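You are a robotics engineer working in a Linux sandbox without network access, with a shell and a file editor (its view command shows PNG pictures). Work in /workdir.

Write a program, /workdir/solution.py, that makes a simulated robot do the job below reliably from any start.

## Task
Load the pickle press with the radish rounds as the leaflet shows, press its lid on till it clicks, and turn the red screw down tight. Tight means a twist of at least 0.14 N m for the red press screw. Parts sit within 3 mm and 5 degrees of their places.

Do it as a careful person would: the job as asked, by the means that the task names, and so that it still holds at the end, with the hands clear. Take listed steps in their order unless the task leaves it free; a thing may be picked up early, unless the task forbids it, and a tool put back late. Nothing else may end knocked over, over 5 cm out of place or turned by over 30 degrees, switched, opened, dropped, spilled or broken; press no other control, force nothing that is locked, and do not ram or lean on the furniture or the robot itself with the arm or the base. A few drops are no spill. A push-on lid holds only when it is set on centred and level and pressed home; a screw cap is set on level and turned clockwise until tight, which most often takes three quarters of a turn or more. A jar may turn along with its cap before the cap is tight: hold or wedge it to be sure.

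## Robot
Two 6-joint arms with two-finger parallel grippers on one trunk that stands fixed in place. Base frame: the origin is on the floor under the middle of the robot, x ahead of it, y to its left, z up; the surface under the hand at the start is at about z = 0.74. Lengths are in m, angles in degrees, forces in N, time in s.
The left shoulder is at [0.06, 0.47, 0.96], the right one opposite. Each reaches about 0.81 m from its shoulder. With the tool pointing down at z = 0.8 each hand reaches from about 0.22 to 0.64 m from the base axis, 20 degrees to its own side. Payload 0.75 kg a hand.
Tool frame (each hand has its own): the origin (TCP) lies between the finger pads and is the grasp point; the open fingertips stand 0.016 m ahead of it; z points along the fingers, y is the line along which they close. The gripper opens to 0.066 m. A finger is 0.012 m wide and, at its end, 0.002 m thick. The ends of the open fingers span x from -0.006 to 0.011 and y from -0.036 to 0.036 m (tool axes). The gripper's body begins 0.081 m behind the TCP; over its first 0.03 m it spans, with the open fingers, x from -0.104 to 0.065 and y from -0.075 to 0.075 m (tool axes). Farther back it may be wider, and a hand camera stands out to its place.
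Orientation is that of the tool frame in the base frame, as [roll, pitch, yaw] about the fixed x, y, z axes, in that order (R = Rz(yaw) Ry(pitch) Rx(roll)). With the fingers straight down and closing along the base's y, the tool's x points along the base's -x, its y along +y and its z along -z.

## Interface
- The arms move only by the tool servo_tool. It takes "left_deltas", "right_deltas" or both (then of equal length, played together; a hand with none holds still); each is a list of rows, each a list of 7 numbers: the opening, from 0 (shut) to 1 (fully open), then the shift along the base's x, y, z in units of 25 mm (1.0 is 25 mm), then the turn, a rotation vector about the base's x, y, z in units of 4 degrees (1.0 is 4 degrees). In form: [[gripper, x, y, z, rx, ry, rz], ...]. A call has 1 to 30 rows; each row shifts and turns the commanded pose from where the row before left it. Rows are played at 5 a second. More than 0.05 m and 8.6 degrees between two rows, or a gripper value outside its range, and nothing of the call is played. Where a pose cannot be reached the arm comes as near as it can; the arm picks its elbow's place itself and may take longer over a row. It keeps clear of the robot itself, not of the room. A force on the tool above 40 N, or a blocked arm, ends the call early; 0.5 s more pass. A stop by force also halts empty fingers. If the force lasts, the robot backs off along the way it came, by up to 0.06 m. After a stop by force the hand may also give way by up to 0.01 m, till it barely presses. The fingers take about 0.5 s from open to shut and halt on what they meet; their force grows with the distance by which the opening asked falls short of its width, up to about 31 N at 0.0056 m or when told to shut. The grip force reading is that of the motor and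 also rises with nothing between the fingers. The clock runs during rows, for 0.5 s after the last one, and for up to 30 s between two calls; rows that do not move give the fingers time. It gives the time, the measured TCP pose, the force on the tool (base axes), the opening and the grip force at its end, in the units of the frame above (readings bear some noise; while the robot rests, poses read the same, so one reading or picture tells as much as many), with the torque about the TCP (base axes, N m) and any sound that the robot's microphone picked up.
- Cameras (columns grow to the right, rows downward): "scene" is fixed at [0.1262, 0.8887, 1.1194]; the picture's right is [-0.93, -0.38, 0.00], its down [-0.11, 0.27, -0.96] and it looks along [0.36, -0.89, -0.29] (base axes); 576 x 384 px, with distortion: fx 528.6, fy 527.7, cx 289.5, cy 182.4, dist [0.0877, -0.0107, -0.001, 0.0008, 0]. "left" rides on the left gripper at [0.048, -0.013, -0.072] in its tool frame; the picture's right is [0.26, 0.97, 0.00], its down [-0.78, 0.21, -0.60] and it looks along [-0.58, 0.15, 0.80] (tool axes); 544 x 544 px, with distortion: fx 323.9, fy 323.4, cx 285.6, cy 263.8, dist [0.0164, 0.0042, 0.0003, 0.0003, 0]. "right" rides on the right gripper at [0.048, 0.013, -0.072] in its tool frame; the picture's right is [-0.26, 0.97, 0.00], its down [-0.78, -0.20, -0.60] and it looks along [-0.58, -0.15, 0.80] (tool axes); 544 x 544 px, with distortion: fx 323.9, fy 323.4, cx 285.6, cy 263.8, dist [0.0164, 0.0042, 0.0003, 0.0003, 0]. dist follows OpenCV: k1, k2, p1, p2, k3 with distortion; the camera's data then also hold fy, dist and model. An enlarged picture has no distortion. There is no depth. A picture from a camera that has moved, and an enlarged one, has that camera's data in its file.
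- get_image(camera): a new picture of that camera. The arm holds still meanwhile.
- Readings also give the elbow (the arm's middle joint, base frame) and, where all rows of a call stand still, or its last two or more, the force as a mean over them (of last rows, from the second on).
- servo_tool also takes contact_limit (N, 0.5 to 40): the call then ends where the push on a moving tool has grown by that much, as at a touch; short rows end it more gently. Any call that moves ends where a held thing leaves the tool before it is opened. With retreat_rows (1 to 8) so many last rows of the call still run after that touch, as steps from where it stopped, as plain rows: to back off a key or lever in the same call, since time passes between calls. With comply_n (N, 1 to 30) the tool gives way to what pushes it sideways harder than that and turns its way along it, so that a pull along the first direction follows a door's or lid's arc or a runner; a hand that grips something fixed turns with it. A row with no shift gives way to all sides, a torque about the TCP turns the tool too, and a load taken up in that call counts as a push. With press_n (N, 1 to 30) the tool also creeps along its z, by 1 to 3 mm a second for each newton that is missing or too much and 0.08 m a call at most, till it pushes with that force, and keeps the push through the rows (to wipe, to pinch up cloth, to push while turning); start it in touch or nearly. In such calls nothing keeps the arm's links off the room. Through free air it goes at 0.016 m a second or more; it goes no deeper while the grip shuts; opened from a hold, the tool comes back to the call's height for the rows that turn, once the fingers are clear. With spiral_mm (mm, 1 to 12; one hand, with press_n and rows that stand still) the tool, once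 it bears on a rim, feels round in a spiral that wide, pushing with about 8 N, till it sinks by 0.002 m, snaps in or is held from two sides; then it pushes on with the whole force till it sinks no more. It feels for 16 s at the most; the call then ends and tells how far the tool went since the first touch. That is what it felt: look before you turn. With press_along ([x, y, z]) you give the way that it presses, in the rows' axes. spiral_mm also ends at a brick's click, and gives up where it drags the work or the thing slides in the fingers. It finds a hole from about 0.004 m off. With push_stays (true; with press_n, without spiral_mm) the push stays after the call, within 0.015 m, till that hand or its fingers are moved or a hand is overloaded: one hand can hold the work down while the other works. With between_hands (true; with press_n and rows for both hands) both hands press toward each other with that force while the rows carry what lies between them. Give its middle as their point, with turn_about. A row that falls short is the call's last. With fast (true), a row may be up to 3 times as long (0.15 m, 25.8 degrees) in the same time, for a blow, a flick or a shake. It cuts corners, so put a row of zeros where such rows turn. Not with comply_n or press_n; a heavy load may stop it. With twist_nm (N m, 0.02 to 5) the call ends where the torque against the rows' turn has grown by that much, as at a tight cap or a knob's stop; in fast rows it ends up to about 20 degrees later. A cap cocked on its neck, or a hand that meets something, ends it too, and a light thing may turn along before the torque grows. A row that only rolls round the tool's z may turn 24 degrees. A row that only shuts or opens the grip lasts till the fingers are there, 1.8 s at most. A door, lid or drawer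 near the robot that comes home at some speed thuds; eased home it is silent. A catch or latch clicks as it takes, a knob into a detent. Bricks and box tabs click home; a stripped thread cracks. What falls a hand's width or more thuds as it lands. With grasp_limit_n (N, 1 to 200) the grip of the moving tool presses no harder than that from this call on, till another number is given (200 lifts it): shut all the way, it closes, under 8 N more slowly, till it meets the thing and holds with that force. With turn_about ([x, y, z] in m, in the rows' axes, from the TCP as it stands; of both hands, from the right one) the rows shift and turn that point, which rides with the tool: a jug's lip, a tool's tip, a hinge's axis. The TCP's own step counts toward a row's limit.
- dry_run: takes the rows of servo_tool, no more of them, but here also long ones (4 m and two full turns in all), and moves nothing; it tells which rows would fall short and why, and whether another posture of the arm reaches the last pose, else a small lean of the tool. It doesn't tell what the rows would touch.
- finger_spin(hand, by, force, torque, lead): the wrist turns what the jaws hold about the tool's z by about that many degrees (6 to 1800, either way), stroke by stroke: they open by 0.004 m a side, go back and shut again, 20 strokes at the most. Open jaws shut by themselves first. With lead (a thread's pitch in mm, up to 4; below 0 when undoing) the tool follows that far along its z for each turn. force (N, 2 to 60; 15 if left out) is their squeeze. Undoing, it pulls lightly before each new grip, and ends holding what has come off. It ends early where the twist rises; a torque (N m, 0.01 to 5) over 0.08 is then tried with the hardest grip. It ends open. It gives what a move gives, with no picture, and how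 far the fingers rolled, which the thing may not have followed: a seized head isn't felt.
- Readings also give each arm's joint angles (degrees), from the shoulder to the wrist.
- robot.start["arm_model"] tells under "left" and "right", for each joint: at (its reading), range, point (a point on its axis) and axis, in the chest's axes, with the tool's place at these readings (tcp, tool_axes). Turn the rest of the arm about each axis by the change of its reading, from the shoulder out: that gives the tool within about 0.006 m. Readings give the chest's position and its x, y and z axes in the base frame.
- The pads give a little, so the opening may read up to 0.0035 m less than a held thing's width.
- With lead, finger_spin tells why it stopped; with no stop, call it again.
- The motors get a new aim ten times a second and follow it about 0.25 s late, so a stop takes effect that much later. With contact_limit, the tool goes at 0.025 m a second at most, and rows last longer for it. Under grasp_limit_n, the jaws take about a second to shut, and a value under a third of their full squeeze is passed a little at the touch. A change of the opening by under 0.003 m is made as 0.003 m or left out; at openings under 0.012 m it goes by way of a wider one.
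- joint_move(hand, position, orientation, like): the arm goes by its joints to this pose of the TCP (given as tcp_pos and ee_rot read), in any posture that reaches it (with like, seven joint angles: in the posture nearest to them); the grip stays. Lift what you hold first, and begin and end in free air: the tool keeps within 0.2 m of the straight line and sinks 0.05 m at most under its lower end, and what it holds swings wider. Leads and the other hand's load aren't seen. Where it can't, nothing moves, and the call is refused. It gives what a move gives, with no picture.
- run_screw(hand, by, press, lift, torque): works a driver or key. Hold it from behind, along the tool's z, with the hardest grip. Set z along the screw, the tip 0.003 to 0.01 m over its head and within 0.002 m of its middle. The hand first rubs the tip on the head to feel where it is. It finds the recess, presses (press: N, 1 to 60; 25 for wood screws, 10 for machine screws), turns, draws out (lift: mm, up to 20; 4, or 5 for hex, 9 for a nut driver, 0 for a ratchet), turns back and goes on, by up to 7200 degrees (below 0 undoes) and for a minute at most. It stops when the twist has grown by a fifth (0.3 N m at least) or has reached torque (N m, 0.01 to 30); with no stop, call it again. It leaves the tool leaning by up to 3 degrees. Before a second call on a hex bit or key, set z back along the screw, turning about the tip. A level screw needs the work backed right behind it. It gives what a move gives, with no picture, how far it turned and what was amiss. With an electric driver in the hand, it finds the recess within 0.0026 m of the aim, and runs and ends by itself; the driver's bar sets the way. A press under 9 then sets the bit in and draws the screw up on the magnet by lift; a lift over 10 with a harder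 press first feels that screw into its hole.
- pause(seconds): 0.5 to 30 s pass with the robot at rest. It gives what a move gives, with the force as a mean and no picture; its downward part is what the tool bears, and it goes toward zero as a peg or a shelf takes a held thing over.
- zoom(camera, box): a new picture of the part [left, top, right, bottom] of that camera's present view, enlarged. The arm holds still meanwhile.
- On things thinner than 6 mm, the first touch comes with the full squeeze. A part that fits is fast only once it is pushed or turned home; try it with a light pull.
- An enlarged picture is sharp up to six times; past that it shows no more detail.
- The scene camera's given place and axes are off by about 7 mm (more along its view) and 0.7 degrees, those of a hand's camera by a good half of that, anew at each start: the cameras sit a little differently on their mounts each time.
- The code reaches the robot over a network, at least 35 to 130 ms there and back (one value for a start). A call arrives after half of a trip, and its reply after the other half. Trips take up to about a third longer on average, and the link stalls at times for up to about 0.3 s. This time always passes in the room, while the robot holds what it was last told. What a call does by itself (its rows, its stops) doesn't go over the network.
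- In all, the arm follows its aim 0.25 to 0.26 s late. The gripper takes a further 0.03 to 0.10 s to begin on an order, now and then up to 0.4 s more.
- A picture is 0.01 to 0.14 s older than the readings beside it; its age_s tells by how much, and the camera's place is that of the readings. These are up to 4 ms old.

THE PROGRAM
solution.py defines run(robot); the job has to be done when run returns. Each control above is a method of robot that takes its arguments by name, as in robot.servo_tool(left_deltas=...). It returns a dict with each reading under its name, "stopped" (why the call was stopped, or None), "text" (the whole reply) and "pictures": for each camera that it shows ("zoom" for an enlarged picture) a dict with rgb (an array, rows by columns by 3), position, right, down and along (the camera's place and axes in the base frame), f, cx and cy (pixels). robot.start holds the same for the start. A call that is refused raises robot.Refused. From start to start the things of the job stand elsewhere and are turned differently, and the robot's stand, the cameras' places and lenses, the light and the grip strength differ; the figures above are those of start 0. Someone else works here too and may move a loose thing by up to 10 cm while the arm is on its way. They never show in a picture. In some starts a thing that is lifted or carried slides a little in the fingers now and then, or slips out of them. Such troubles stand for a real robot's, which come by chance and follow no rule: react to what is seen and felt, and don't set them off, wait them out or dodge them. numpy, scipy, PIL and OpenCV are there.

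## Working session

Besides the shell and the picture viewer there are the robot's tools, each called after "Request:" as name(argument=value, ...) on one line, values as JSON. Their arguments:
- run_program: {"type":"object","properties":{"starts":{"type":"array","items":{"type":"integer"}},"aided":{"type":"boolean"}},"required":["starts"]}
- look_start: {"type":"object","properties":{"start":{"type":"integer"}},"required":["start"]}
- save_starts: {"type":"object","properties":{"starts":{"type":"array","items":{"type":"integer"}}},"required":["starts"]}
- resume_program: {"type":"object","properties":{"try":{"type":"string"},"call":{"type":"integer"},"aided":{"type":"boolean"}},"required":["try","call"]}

Start 0 reads:
time: 0.0
left_tcp_pos: [0.3795, 0.2715, 0.9883]
left_ee_rot: [179.3, -1.0, 179.8]
left_force: [0.5, -0.3, 0.4]
left_wrist_torque: [0.01, 0.03, 0.02]
left_width: 0.066
left_grip_force: 0.1
left_joint angles: [31.9, 5.4, 0.0, 97.1, 0.0, 78.7, 31.6]
left_elbow: [0.1341, 0.4241, 1.253]
right_tcp_pos: [0.3459, -0.0604, 0.9645]
right_ee_rot: [-178.9, -0.8, -179.7]
right_force: [-1.1, 0.1, -0.6]
right_wrist_torque: [0.05, -0.02, 0.01]
right_width: 0.066
right_grip_force: 0.0
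right_joint angles: [55.1, 31.0, 0.0, 63.3, 0.1, 87.2, 54.7]
right_elbow: [0.178, -0.3021, 1.1868]
chest position: [0.0002, -0.0, 0.9597]
chest axes: [[1.0, 0.0, 0.0], [0.0, 1.0, 0.0], [0.0, 0.0, 1.0]]
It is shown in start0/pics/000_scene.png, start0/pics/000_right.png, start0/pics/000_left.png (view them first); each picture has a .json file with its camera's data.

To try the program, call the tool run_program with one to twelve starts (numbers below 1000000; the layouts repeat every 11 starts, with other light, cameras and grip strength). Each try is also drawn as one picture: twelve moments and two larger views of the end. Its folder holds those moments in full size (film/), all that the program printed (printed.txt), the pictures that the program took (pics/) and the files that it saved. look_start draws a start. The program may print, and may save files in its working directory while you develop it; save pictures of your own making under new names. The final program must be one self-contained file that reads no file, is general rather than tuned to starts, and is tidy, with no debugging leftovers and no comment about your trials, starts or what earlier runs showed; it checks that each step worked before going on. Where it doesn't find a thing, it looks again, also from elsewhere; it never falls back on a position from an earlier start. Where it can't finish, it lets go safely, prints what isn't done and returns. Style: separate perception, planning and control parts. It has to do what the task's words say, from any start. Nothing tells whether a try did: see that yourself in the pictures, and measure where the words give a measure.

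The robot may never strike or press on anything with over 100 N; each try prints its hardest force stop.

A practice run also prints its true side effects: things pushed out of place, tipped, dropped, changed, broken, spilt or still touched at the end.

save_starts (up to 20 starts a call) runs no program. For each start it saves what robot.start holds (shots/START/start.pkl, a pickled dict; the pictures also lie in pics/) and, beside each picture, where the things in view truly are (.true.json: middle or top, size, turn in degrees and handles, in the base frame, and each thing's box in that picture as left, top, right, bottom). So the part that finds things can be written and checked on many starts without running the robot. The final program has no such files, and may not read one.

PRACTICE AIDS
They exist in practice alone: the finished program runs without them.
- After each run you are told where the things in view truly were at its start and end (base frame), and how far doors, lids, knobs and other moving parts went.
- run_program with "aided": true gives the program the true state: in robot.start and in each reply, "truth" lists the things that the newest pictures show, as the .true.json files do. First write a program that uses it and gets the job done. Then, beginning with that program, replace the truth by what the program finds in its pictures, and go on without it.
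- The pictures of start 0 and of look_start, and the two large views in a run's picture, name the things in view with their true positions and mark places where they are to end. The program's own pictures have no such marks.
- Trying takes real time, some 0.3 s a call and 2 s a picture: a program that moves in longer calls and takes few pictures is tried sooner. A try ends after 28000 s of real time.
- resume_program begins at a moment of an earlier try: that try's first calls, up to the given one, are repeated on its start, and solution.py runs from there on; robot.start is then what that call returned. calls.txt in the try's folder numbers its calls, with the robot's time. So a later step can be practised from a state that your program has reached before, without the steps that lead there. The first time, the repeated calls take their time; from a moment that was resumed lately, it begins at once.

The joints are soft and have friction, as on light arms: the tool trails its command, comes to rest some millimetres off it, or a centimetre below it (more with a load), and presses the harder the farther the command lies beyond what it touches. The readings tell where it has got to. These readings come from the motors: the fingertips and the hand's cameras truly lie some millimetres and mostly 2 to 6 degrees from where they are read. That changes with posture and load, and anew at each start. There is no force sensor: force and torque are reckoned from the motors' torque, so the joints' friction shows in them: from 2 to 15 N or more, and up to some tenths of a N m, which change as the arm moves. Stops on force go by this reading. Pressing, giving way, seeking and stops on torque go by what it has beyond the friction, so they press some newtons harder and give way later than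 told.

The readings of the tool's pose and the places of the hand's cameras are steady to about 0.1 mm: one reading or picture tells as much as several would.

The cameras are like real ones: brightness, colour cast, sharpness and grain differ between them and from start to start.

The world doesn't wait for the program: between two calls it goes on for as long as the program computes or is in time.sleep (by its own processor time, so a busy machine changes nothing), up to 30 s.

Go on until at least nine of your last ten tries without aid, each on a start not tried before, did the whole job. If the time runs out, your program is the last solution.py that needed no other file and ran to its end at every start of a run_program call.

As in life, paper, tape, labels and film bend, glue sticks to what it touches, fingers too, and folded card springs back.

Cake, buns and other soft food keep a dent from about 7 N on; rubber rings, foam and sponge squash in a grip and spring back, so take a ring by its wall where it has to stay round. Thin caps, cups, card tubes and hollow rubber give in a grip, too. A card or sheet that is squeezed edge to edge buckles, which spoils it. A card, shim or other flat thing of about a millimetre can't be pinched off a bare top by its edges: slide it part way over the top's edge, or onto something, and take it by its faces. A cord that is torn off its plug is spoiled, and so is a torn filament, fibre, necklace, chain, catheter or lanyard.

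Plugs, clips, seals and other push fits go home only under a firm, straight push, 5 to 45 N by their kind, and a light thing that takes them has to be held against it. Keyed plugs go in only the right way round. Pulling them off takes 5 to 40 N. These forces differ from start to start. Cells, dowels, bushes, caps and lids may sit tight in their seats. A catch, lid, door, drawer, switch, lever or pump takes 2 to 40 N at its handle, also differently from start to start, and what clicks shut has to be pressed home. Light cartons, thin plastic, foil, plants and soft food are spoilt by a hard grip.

```bash
cd /workdir; ls -laR . | head -50; cat start0/pics/*.json; nproc; free -g; python3 -c "import cv2, scipy, numpy; print(cv2.__version__, scipy.__version__, numpy.__version__)"; pip list 2>/dev/null
```

```text
.:
total 16
drwxr-xr-x  4 agent agent 4096 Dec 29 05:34 .
drwxr-xr-x 22 root  root  4096 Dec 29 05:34 ..
drwxr-xr-x  2 agent agent 4096 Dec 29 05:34 pics
drwxr-xr-x  3 agent agent 4096 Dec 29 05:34 start0

./pics:
total 8
drwxr-xr-x 2 agent agent 4096 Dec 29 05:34 .
drwxr-xr-x 4 agent agent 4096 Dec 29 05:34 ..

./start0:
total 12
drwxr-xr-x 3 agent agent 4096 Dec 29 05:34 .
drwxr-xr-x 4 agent agent 4096 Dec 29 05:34 ..
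drwxr-xr-x 2 agent agent 4096 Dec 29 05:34 pics

./start0/pics:
total 1136
drwxr-xr-x 2 agent agent   4096 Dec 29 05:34 .
drwxr-xr-x 3 agent agent   4096 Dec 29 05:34 ..
-rw-r--r-- 1 agent agent    275 Jan  1  1970 000_left.json
-rw-r--r-- 1 agent agent 392694 Jan  1  1970 000_left.png
-rw-r--r-- 1 agent agent    277 Jan  1  1970 000_right.json
-rw-r--r-- 1 agent agent 402326 Jan  1  1970 000_right.png
-rw-r--r-- 1 agent agent    276 Jan  1  1970 000_scene.json
-rw-r--r-- 1 agent agent 342524 Jan  1  1970 000_scene.png
{"position": [0.3325, 0.2572, 1.0614], "right": [-0.2525, 0.9675, 0.0162], "down": [0.7873, 0.1957, 0.5847], "along": [0.5625, 0.1604, -0.8111], "f": 323.9, "cx": 285.6, "cy": 263.8, "fy": 323.4, "dist": [0.0164, 0.0042, 0.0003, 0.0003, 0], "model": "radial", "age_s": 0.035}{"position": [0.2988, -0.0473, 1.0376], "right": [0.2496, 0.9681, -0.0226], "down": [0.7859, -0.1889, 0.5887], "along": [0.5657, -0.1648, -0.808], "f": 323.9, "cx": 285.6, "cy": 263.8, "fy": 323.4, "dist": [0.0164, 0.0042, 0.0003, 0.0003, 0], "model": "radial", "age_s": 0.047}{"position": [0.1262, 0.8887, 1.1194], "right": [-0.9267, -0.3758, 0.0], "down": [-0.1104, 0.2723, -0.9559], "along": [0.3592, -0.8858, -0.2938], "f": 528.6, "cx": 289.5, "cy": 182.4, "fy": 527.7, "dist": [0.0877, -0.0107, -0.001, 0.0008, 0], "model": "radial", "age_s": 0.06}2
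               total        used        free      shared  buff/cache   available
Mem:               3           0           3           0           0           3
Swap:              0           0           0
4.12.0 1.16.1 2.3.5
```

View /workdir/start0/pics/000_scene.png

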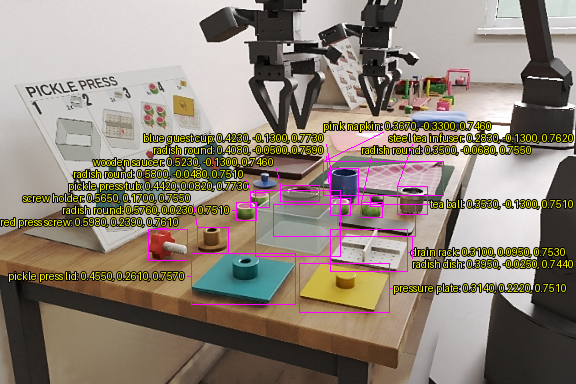

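View /workdir/start0/pics/000_right.png

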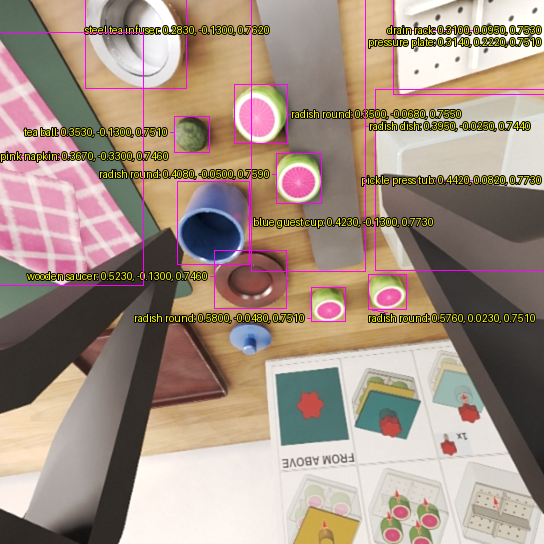

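View /workdir/start0/pics/000_left.png

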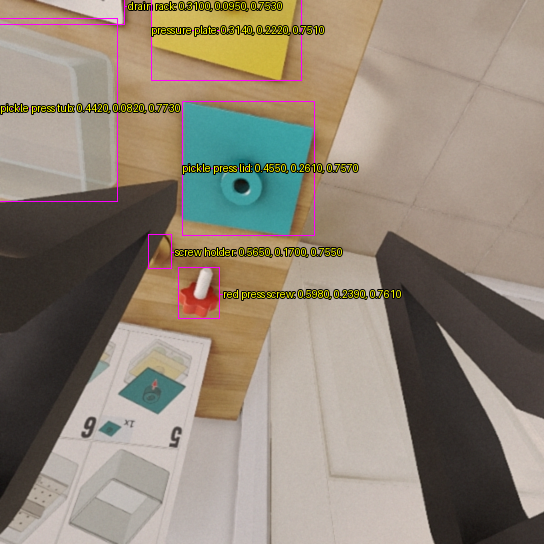

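Request:
save_starts(starts=[0,1,2,3,4,5,6,7,8,9,10,11,12,13,14,15,16,17,18,19])

```text
shots/0: start.pkl, pics/000_scene.true.json, pics/000_right.true.json, pics/000_left.true.json
shots/1: start.pkl, pics/000_scene.true.json, pics/000_right.true.json, pics/000_left.true.json
shots/2: start.pkl, pics/000_scene.true.json, pics/000_right.true.json, pics/000_left.true.json
shots/3: start.pkl, pics/000_scene.true.json, pics/000_right.true.json, pics/000_left.true.json
shots/4: start.pkl, pics/000_scene.true.json, pics/000_right.true.json, pics/000_left.true.json
shots/5: start.pkl, pics/000_scene.true.json, pics/000_right.true.json, pics/000_left.true.json
shots/6: start.pkl, pics/000_scene.true.json, pics/000_right.true.json, pics/000_left.true.json
shots/7: start.pkl, pics/000_scene.true.json, pics/000_right.true.json, pics/000_left.true.json
shots/8: start.pkl, pics/000_scene.true.json, pics/000_right.true.json, pics/000_left.true.json
shots/9: start.pkl, pics/000_scene.true.json, pics/000_right.true.json, pics/000_left.true.json
shots/10: start.pkl, pics/000_scene.true.json, pics/000_right.true.json, pics/000_left.true.json
shots/11: start.pkl, pics/000_scene.true.json, pics/000_right.true.json, pics/000_left.true.json
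shots/12: start.pkl, pics/000_scene.true.json, pics/000_right.true.json, pics/000_left.true.json
shots/13: start.pkl, pics/000_scene.true.json, pics/000_right.true.json, pics/000_left.true.json
shots/14: start.pkl, pics/000_scene.true.json, pics/000_right.true.json, pics/000_left.true.json
shots/15: start.pkl, pics/000_scene.true.json, pics/000_right.true.json, pics/000_left.true.json
shots/16: start.pkl, pics/000_scene.true.json, pics/000_right.true.json, pics/000_left.true.json
shots/17: start.pkl, pics/000_scene.true.json, pics/000_right.true.json, pics/000_left.true.json
shots/18: start.pkl, pics/000_scene.true.json, pics/000_right.true.json, pics/000_left.true.json
shots/19: start.pkl, pics/000_scene.true.json, pics/000_right.true.json, pics/000_left.true.json
```

```bash
cd /workdir; ls shots/0 shots/0/pics; cat shots/0/pics/000_scene.true.json; echo; python3 -c "
import pickle
d=pickle.load(open('shots/0/start.pkl','rb'))
for k,v in d.items():
    if k=='pictures':
        for c,p in v.items(): print(c,{a:(b if a!='rgb' else b.shape) for a,b in p.items()})
    else: print(k,repr(v))
"
```

```text
shots/0:
pics
start.pkl

shots/0/pics:
000_left.json
000_left.png
000_left.true.json
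000_right.json
000_right.png
000_right.true.json
000_scene.json
000_scene.png
000_scene.true.json
{"time_s": 0.0, "things": [{"name": "pickle press tub", "centre": [0.442, 0.082, 0.773], "size": [0.116, 0.116, 0.066], "yaw": -90.0, "tilt": 0, "foot_top_z": [0.74, 0.806], "box": [255, 190, 340, 256]}, {"name": "drain rack", "centre": [0.31, 0.095, 0.753], "size": [0.106, 0.106, 0.025], "yaw": -88.0, "tilt": 0, "foot_top_z": [0.74, 0.765], "box": [330, 229, 407, 271]}, {"name": "pressure plate", "centre": [0.314, 0.222, 0.751], "size": [0.105, 0.105, 0.022], "yaw": -88.0, "tilt": 0, "foot_top_z": [0.74, 0.762], "box": [299, 263, 389, 312]}, {"name": "radish round", "centre": [0.35, -0.068, 0.755], "size": [0.039, 0.039, 0.022], "yaw": -105.0, "tilt": 15, "foot_top_z": [0.738, 0.772], "box": [361, 202, 382, 217]}, {"name": "radish round", "centre": [0.576, 0.023, 0.751], "size": [0.039, 0.039, 0.022], "yaw": 79.0, "tilt": 0, "foot_top_z": [0.74, 0.762], "box": [236, 202, 256, 220]}, {"name": "radish round", "centre": [0.408, -0.05, 0.759], "size": [0.039, 0.039, 0.022], "yaw": -90.0, "tilt": 0, "foot_top_z": [0.748, 0.77], "box": [330, 198, 350, 215]}, {"name": "radish round", "centre": [0.58, -0.048, 0.751], "size": [0.039, 0.039, 0.022], "yaw": 79.0, "tilt": 0, "foot_top_z": [0.74, 0.762], "box": [250, 192, 269, 207]}, {"name": "pickle press lid", "centre": [0.455, 0.261, 0.757], "size": [0.116, 0.116, 0.034], "yaw": -86.0, "tilt": 0, "foot_top_z": [0.74, 0.774], "box": [191, 253, 295, 304]}, {"name": "red press screw", "centre": [0.598, 0.239, 0.761], "size": [0.048, 0.043, 0.056], "yaw": 84.0, "tilt": 90, "foot_top_z": [0.74, 0.783], "box": [148, 229, 187, 260]}, {"name": "steel tea infuser", "centre": [0.283, -0.13, 0.762], "size": [0.056, 0.055, 0.044], "yaw": -90.0,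 "tilt": 0, "foot_top_z": [0.74, 0.784], "box": [397, 186, 427, 214]}, {"name": "tea ball", "centre": [0.353, -0.13, 0.751], "size": [0.028, 0.028, 0.023], "yaw": -90.0, "tilt": 0, "foot_top_z": [0.74, 0.763], "box": [370, 195, 383, 206]}, {"name": "radish dish", "centre": [0.395, -0.025, 0.744], "size": [0.054, 0.27, 0.008], "yaw": -90.0, "tilt": 0, "foot_top_z": [0.74, 0.748], "box": [273, 204, 415, 236]}, {"name": "blue guest cup", "centre": [0.423, -0.13, 0.773], "size": [0.056, 0.056, 0.066], "yaw": -90.0, "tilt": 0, "foot_top_z": [0.74, 0.806], "box": [330, 168, 358, 204]}, {"name": "wooden saucer", "centre": [0.523, -0.13, 0.746], "size": [0.084, 0.084, 0.012], "yaw": -90.0, "tilt": 0, "foot_top_z": [0.74, 0.752], "box": [280, 185, 319, 201]}, {"name": "screw holder", "centre": [0.565, 0.17, 0.755], "size": [0.052, 0.052, 0.03], "yaw": -90.0, "tilt": 0, "foot_top_z": [0.74, 0.77], "box": [197, 227, 228, 253]}, {"name": "pink napkin", "centre": [0.367, -0.33, 0.746], "corners": [[0.253, -0.239, 0.744], [0.266, -0.483, 0.753], [0.505, -0.31, 0.752], [0.502, -0.224, 0.744]], "top_z": 0.76, "own_corners": [[0.253, -0.239, 0.744], [0.266, -0.483, 0.753], [0.369, -0.256, 0.745], [0.502, -0.224, 0.744]], "lies_open": 0.66, "box": [323, 161, 443, 195]}]}
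stopped None
text 'time: 0.0\nleft_tcp_pos: [0.3795, 0.2715, 0.9883]\nleft_ee_rot: [179.3, -1.0, 179.8]\nleft_force: [0.5, -0.3, 0.4]\nleft_wrist_torque: [0.01, 0.03, 0.02]\nleft_width: 0.066\nleft_grip_force: 0.1\nleft_joint angles: [31.9, 5.4, 0.0, 97.1, 0.0, 78.7, 31.6]\nleft_elbow: [0.1341, 0.4241, 1.253]\nright_tcp_pos: [0.3459, -0.0604, 0.9645]\nright_ee_rot: [-178.9, -0.8, -179.7]\nright_force: [-1.1, 0.1, -0.6]\nright_wrist_torque: [0.05, -0.02, 0.01]\nright_width: 0.066\nright_grip_force: 0.0\nright_joint angles: [55.1, 31.0, 0.0, 63.3, 0.1, 87.2, 54.7]\nright_elbow: [0.178, -0.3021, 1.1868]\nchest position: [0.0002, -0.0, 0.9597]\nchest axes: [[1.0, 0.0, 0.0], [0.0, 1.0, 0.0], [0.0, 0.0, 1.0]]'
time 0.0
left_tcp_pos [0.3795, 0.2715, 0.9883]
left_ee_rot [179.3, -1.0, 179.8]
left_force [0.5, -0.3, 0.4]
left_wrist_torque [0.01, 0.03, 0.02]
left_width 0.066
left_grip_force 0.1
left_joint angles [31.9, 5.4, 0.0, 97.1, 0.0, 78.7, 31.6]
left_elbow [0.1341, 0.4241, 1.253]
right_tcp_pos [0.3459, -0.0604, 0.9645]
right_ee_rot [-178.9, -0.8, -179.7]
right_force [-1.1, 0.1, -0.6]
right_wrist_torque [0.05, -0.02, 0.01]
right_width 0.066
right_grip_force 0.0
right_joint angles [55.1, 31.0, 0.0, 63.3, 0.1, 87.2, 54.7]
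right_elbow [0.178, -0.3021, 1.1868]
chest position [0.0002, -0.0, 0.9597]
chest axes [[1.0, 0.0, 0.0], [0.0, 1.0, 0.0], [0.0, 0.0, 1.0]]
scene {'position': array([0.1262, 0.8887, 1.1194]), 'right': array([-0.9267, -0.3758,  0.    ]), 'down': array([-0.1104,  0.2723, -0.9559]), 'along': array([ 0.3592, -0.8858, -0.2938]), 'f': 528.6, 'cx': 289.5, 'cy': 182.4, 'fy': 527.7, 'dist': array([ 0.0877, -0.0107, -0.001 ,  0.0008,  0.    ]), 'model': 'radial', 'age_s': 0.06, 'rgb': (384, 576, 3)}
right {'position': array([ 0.2988, -0.0473,  1.0376]), 'right': array([ 0.2496,  0.9681, -0.0226]), 'down': array([ 0.7859, -0.1889,  0.5887]), 'along': array([ 0.5657, -0.1648, -0.808 ]), 'f': 323.9, 'cx': 285.6, 'cy': 263.8, 'fy': 323.4, 'dist': array([0.0164, 0.0042, 0.0003, 0.0003, 0.    ]), 'model': 'radial', 'age_s': 0.047, 'rgb': (544, 544, 3)}
left {'position': array([0.3325, 0.2572, 1.0614]), 'right': array([-0.2525,  0.9675,  0.0162]), 'down': array([0.7873, 0.1957, 0.5847]), 'along': array([ 0.5625,  0.1604, -0.8111]), 'f': 323.9, 'cx': 285.6, 'cy': 263.8, 'fy': 323.4, 'dist': array([0.0164, 0.0042, 0.0003, 0.0003, 0.    ]), 'model': 'radial', 'age_s': 0.035, 'rgb': (544, 544, 3)}
arm_model {'left': {'at': [31.86, 5.39, 0.0, 97.12, 0.01, 78.75, 31.59], 'range': [[-175.0, 175.0], [-104.0, 70.0], [0.0, 0.0], [2.0, 178.0], [-175.0, 175.0], [-105.0, 126.0], [-175.0, 175.0]], 'point': [[0.06, 0.47, -0.048], [0.06, 0.47, 0.0], [0.06, 0.47, 0.0], [0.1343, 0.4238, 0.2931], [0.3001, 0.3208, 0.2497], [0.383, 0.2692, 0.2281], [0.3811, 0.2704, 0.1233]], 'axis': [[0.0, 0.0, -1.0], [0.5279, 0.8493, 0.0], [0.0, 0.0, 0.0], [0.5279, 0.8493, 0.0], [-0.8291, 0.5153, 0.2167], [0.5278, 0.8493, -0.0002], [0.0188, -0.0115, 0.9998]], 'slides': [False, False, False, False, False, False, False], 'tcp':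 [0.3794, 0.2715, 0.0284], 'tool_axes': [[-0.9998, 0.0038, 0.018], [0.0041, 0.9999, 0.0114], [-0.018, 0.0115, -0.9998]]}, 'right': {'at': [55.08, 30.97, 0.0, 63.29, 0.07, 87.19, 54.68], 'range': [[-175.0, 175.0], [-104.0, 70.0], [0.0, 0.0], [2.0, 178.0], [-175.0, 175.0], [-105.0, 126.0], [-175.0, 175.0]], 'point': [[0.06, -0.47, -0.0481], [0.06, -0.47, 0.0], [0.06, -0.47, 0.0], [0.1776, -0.3016, 0.2266], [0.2918, -0.138, 0.2117], [0.3489, -0.0563, 0.2043], [0.3473, -0.0584, 0.0996]], 'axis': [[0.0, 0.0, 1.0], [-0.8199, 0.5725, 0.0], [0.0, 0.0, 0.0], [-0.8199, 0.5725, 0.0], [0.5709, 0.8177, -0.0742], [-0.8199, 0.5726, 0.0012], [-0.0155, -0.0199, -0.9997]], 'slides': [False, False, False, False, False, False, False], 'tcp': [0.3459, -0.0603, 0.0046], 'tool_axes': [[-0.9999, -0.0058, 0.0148], [-0.0061, 0.9998, -0.0199], [-0.0147, -0.0199, -0.9997]]}}
```

```bash
cd /workdir; mkdir -p tmp; python3 -c "
from PIL import Image
for name,rng in (('a',range(0,6)),('b',range(6,12))):
    W=Image.new('RGB',(576*3,384*2))
    for i,s in enumerate(rng):
        W.paste(Image.open(f'shots/{s}/pics/000_scene.png'),(576*(i%3),384*(i//3)))
    W.save(f'tmp/scene_{name}.png')
"
```

```text
(no output)
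```

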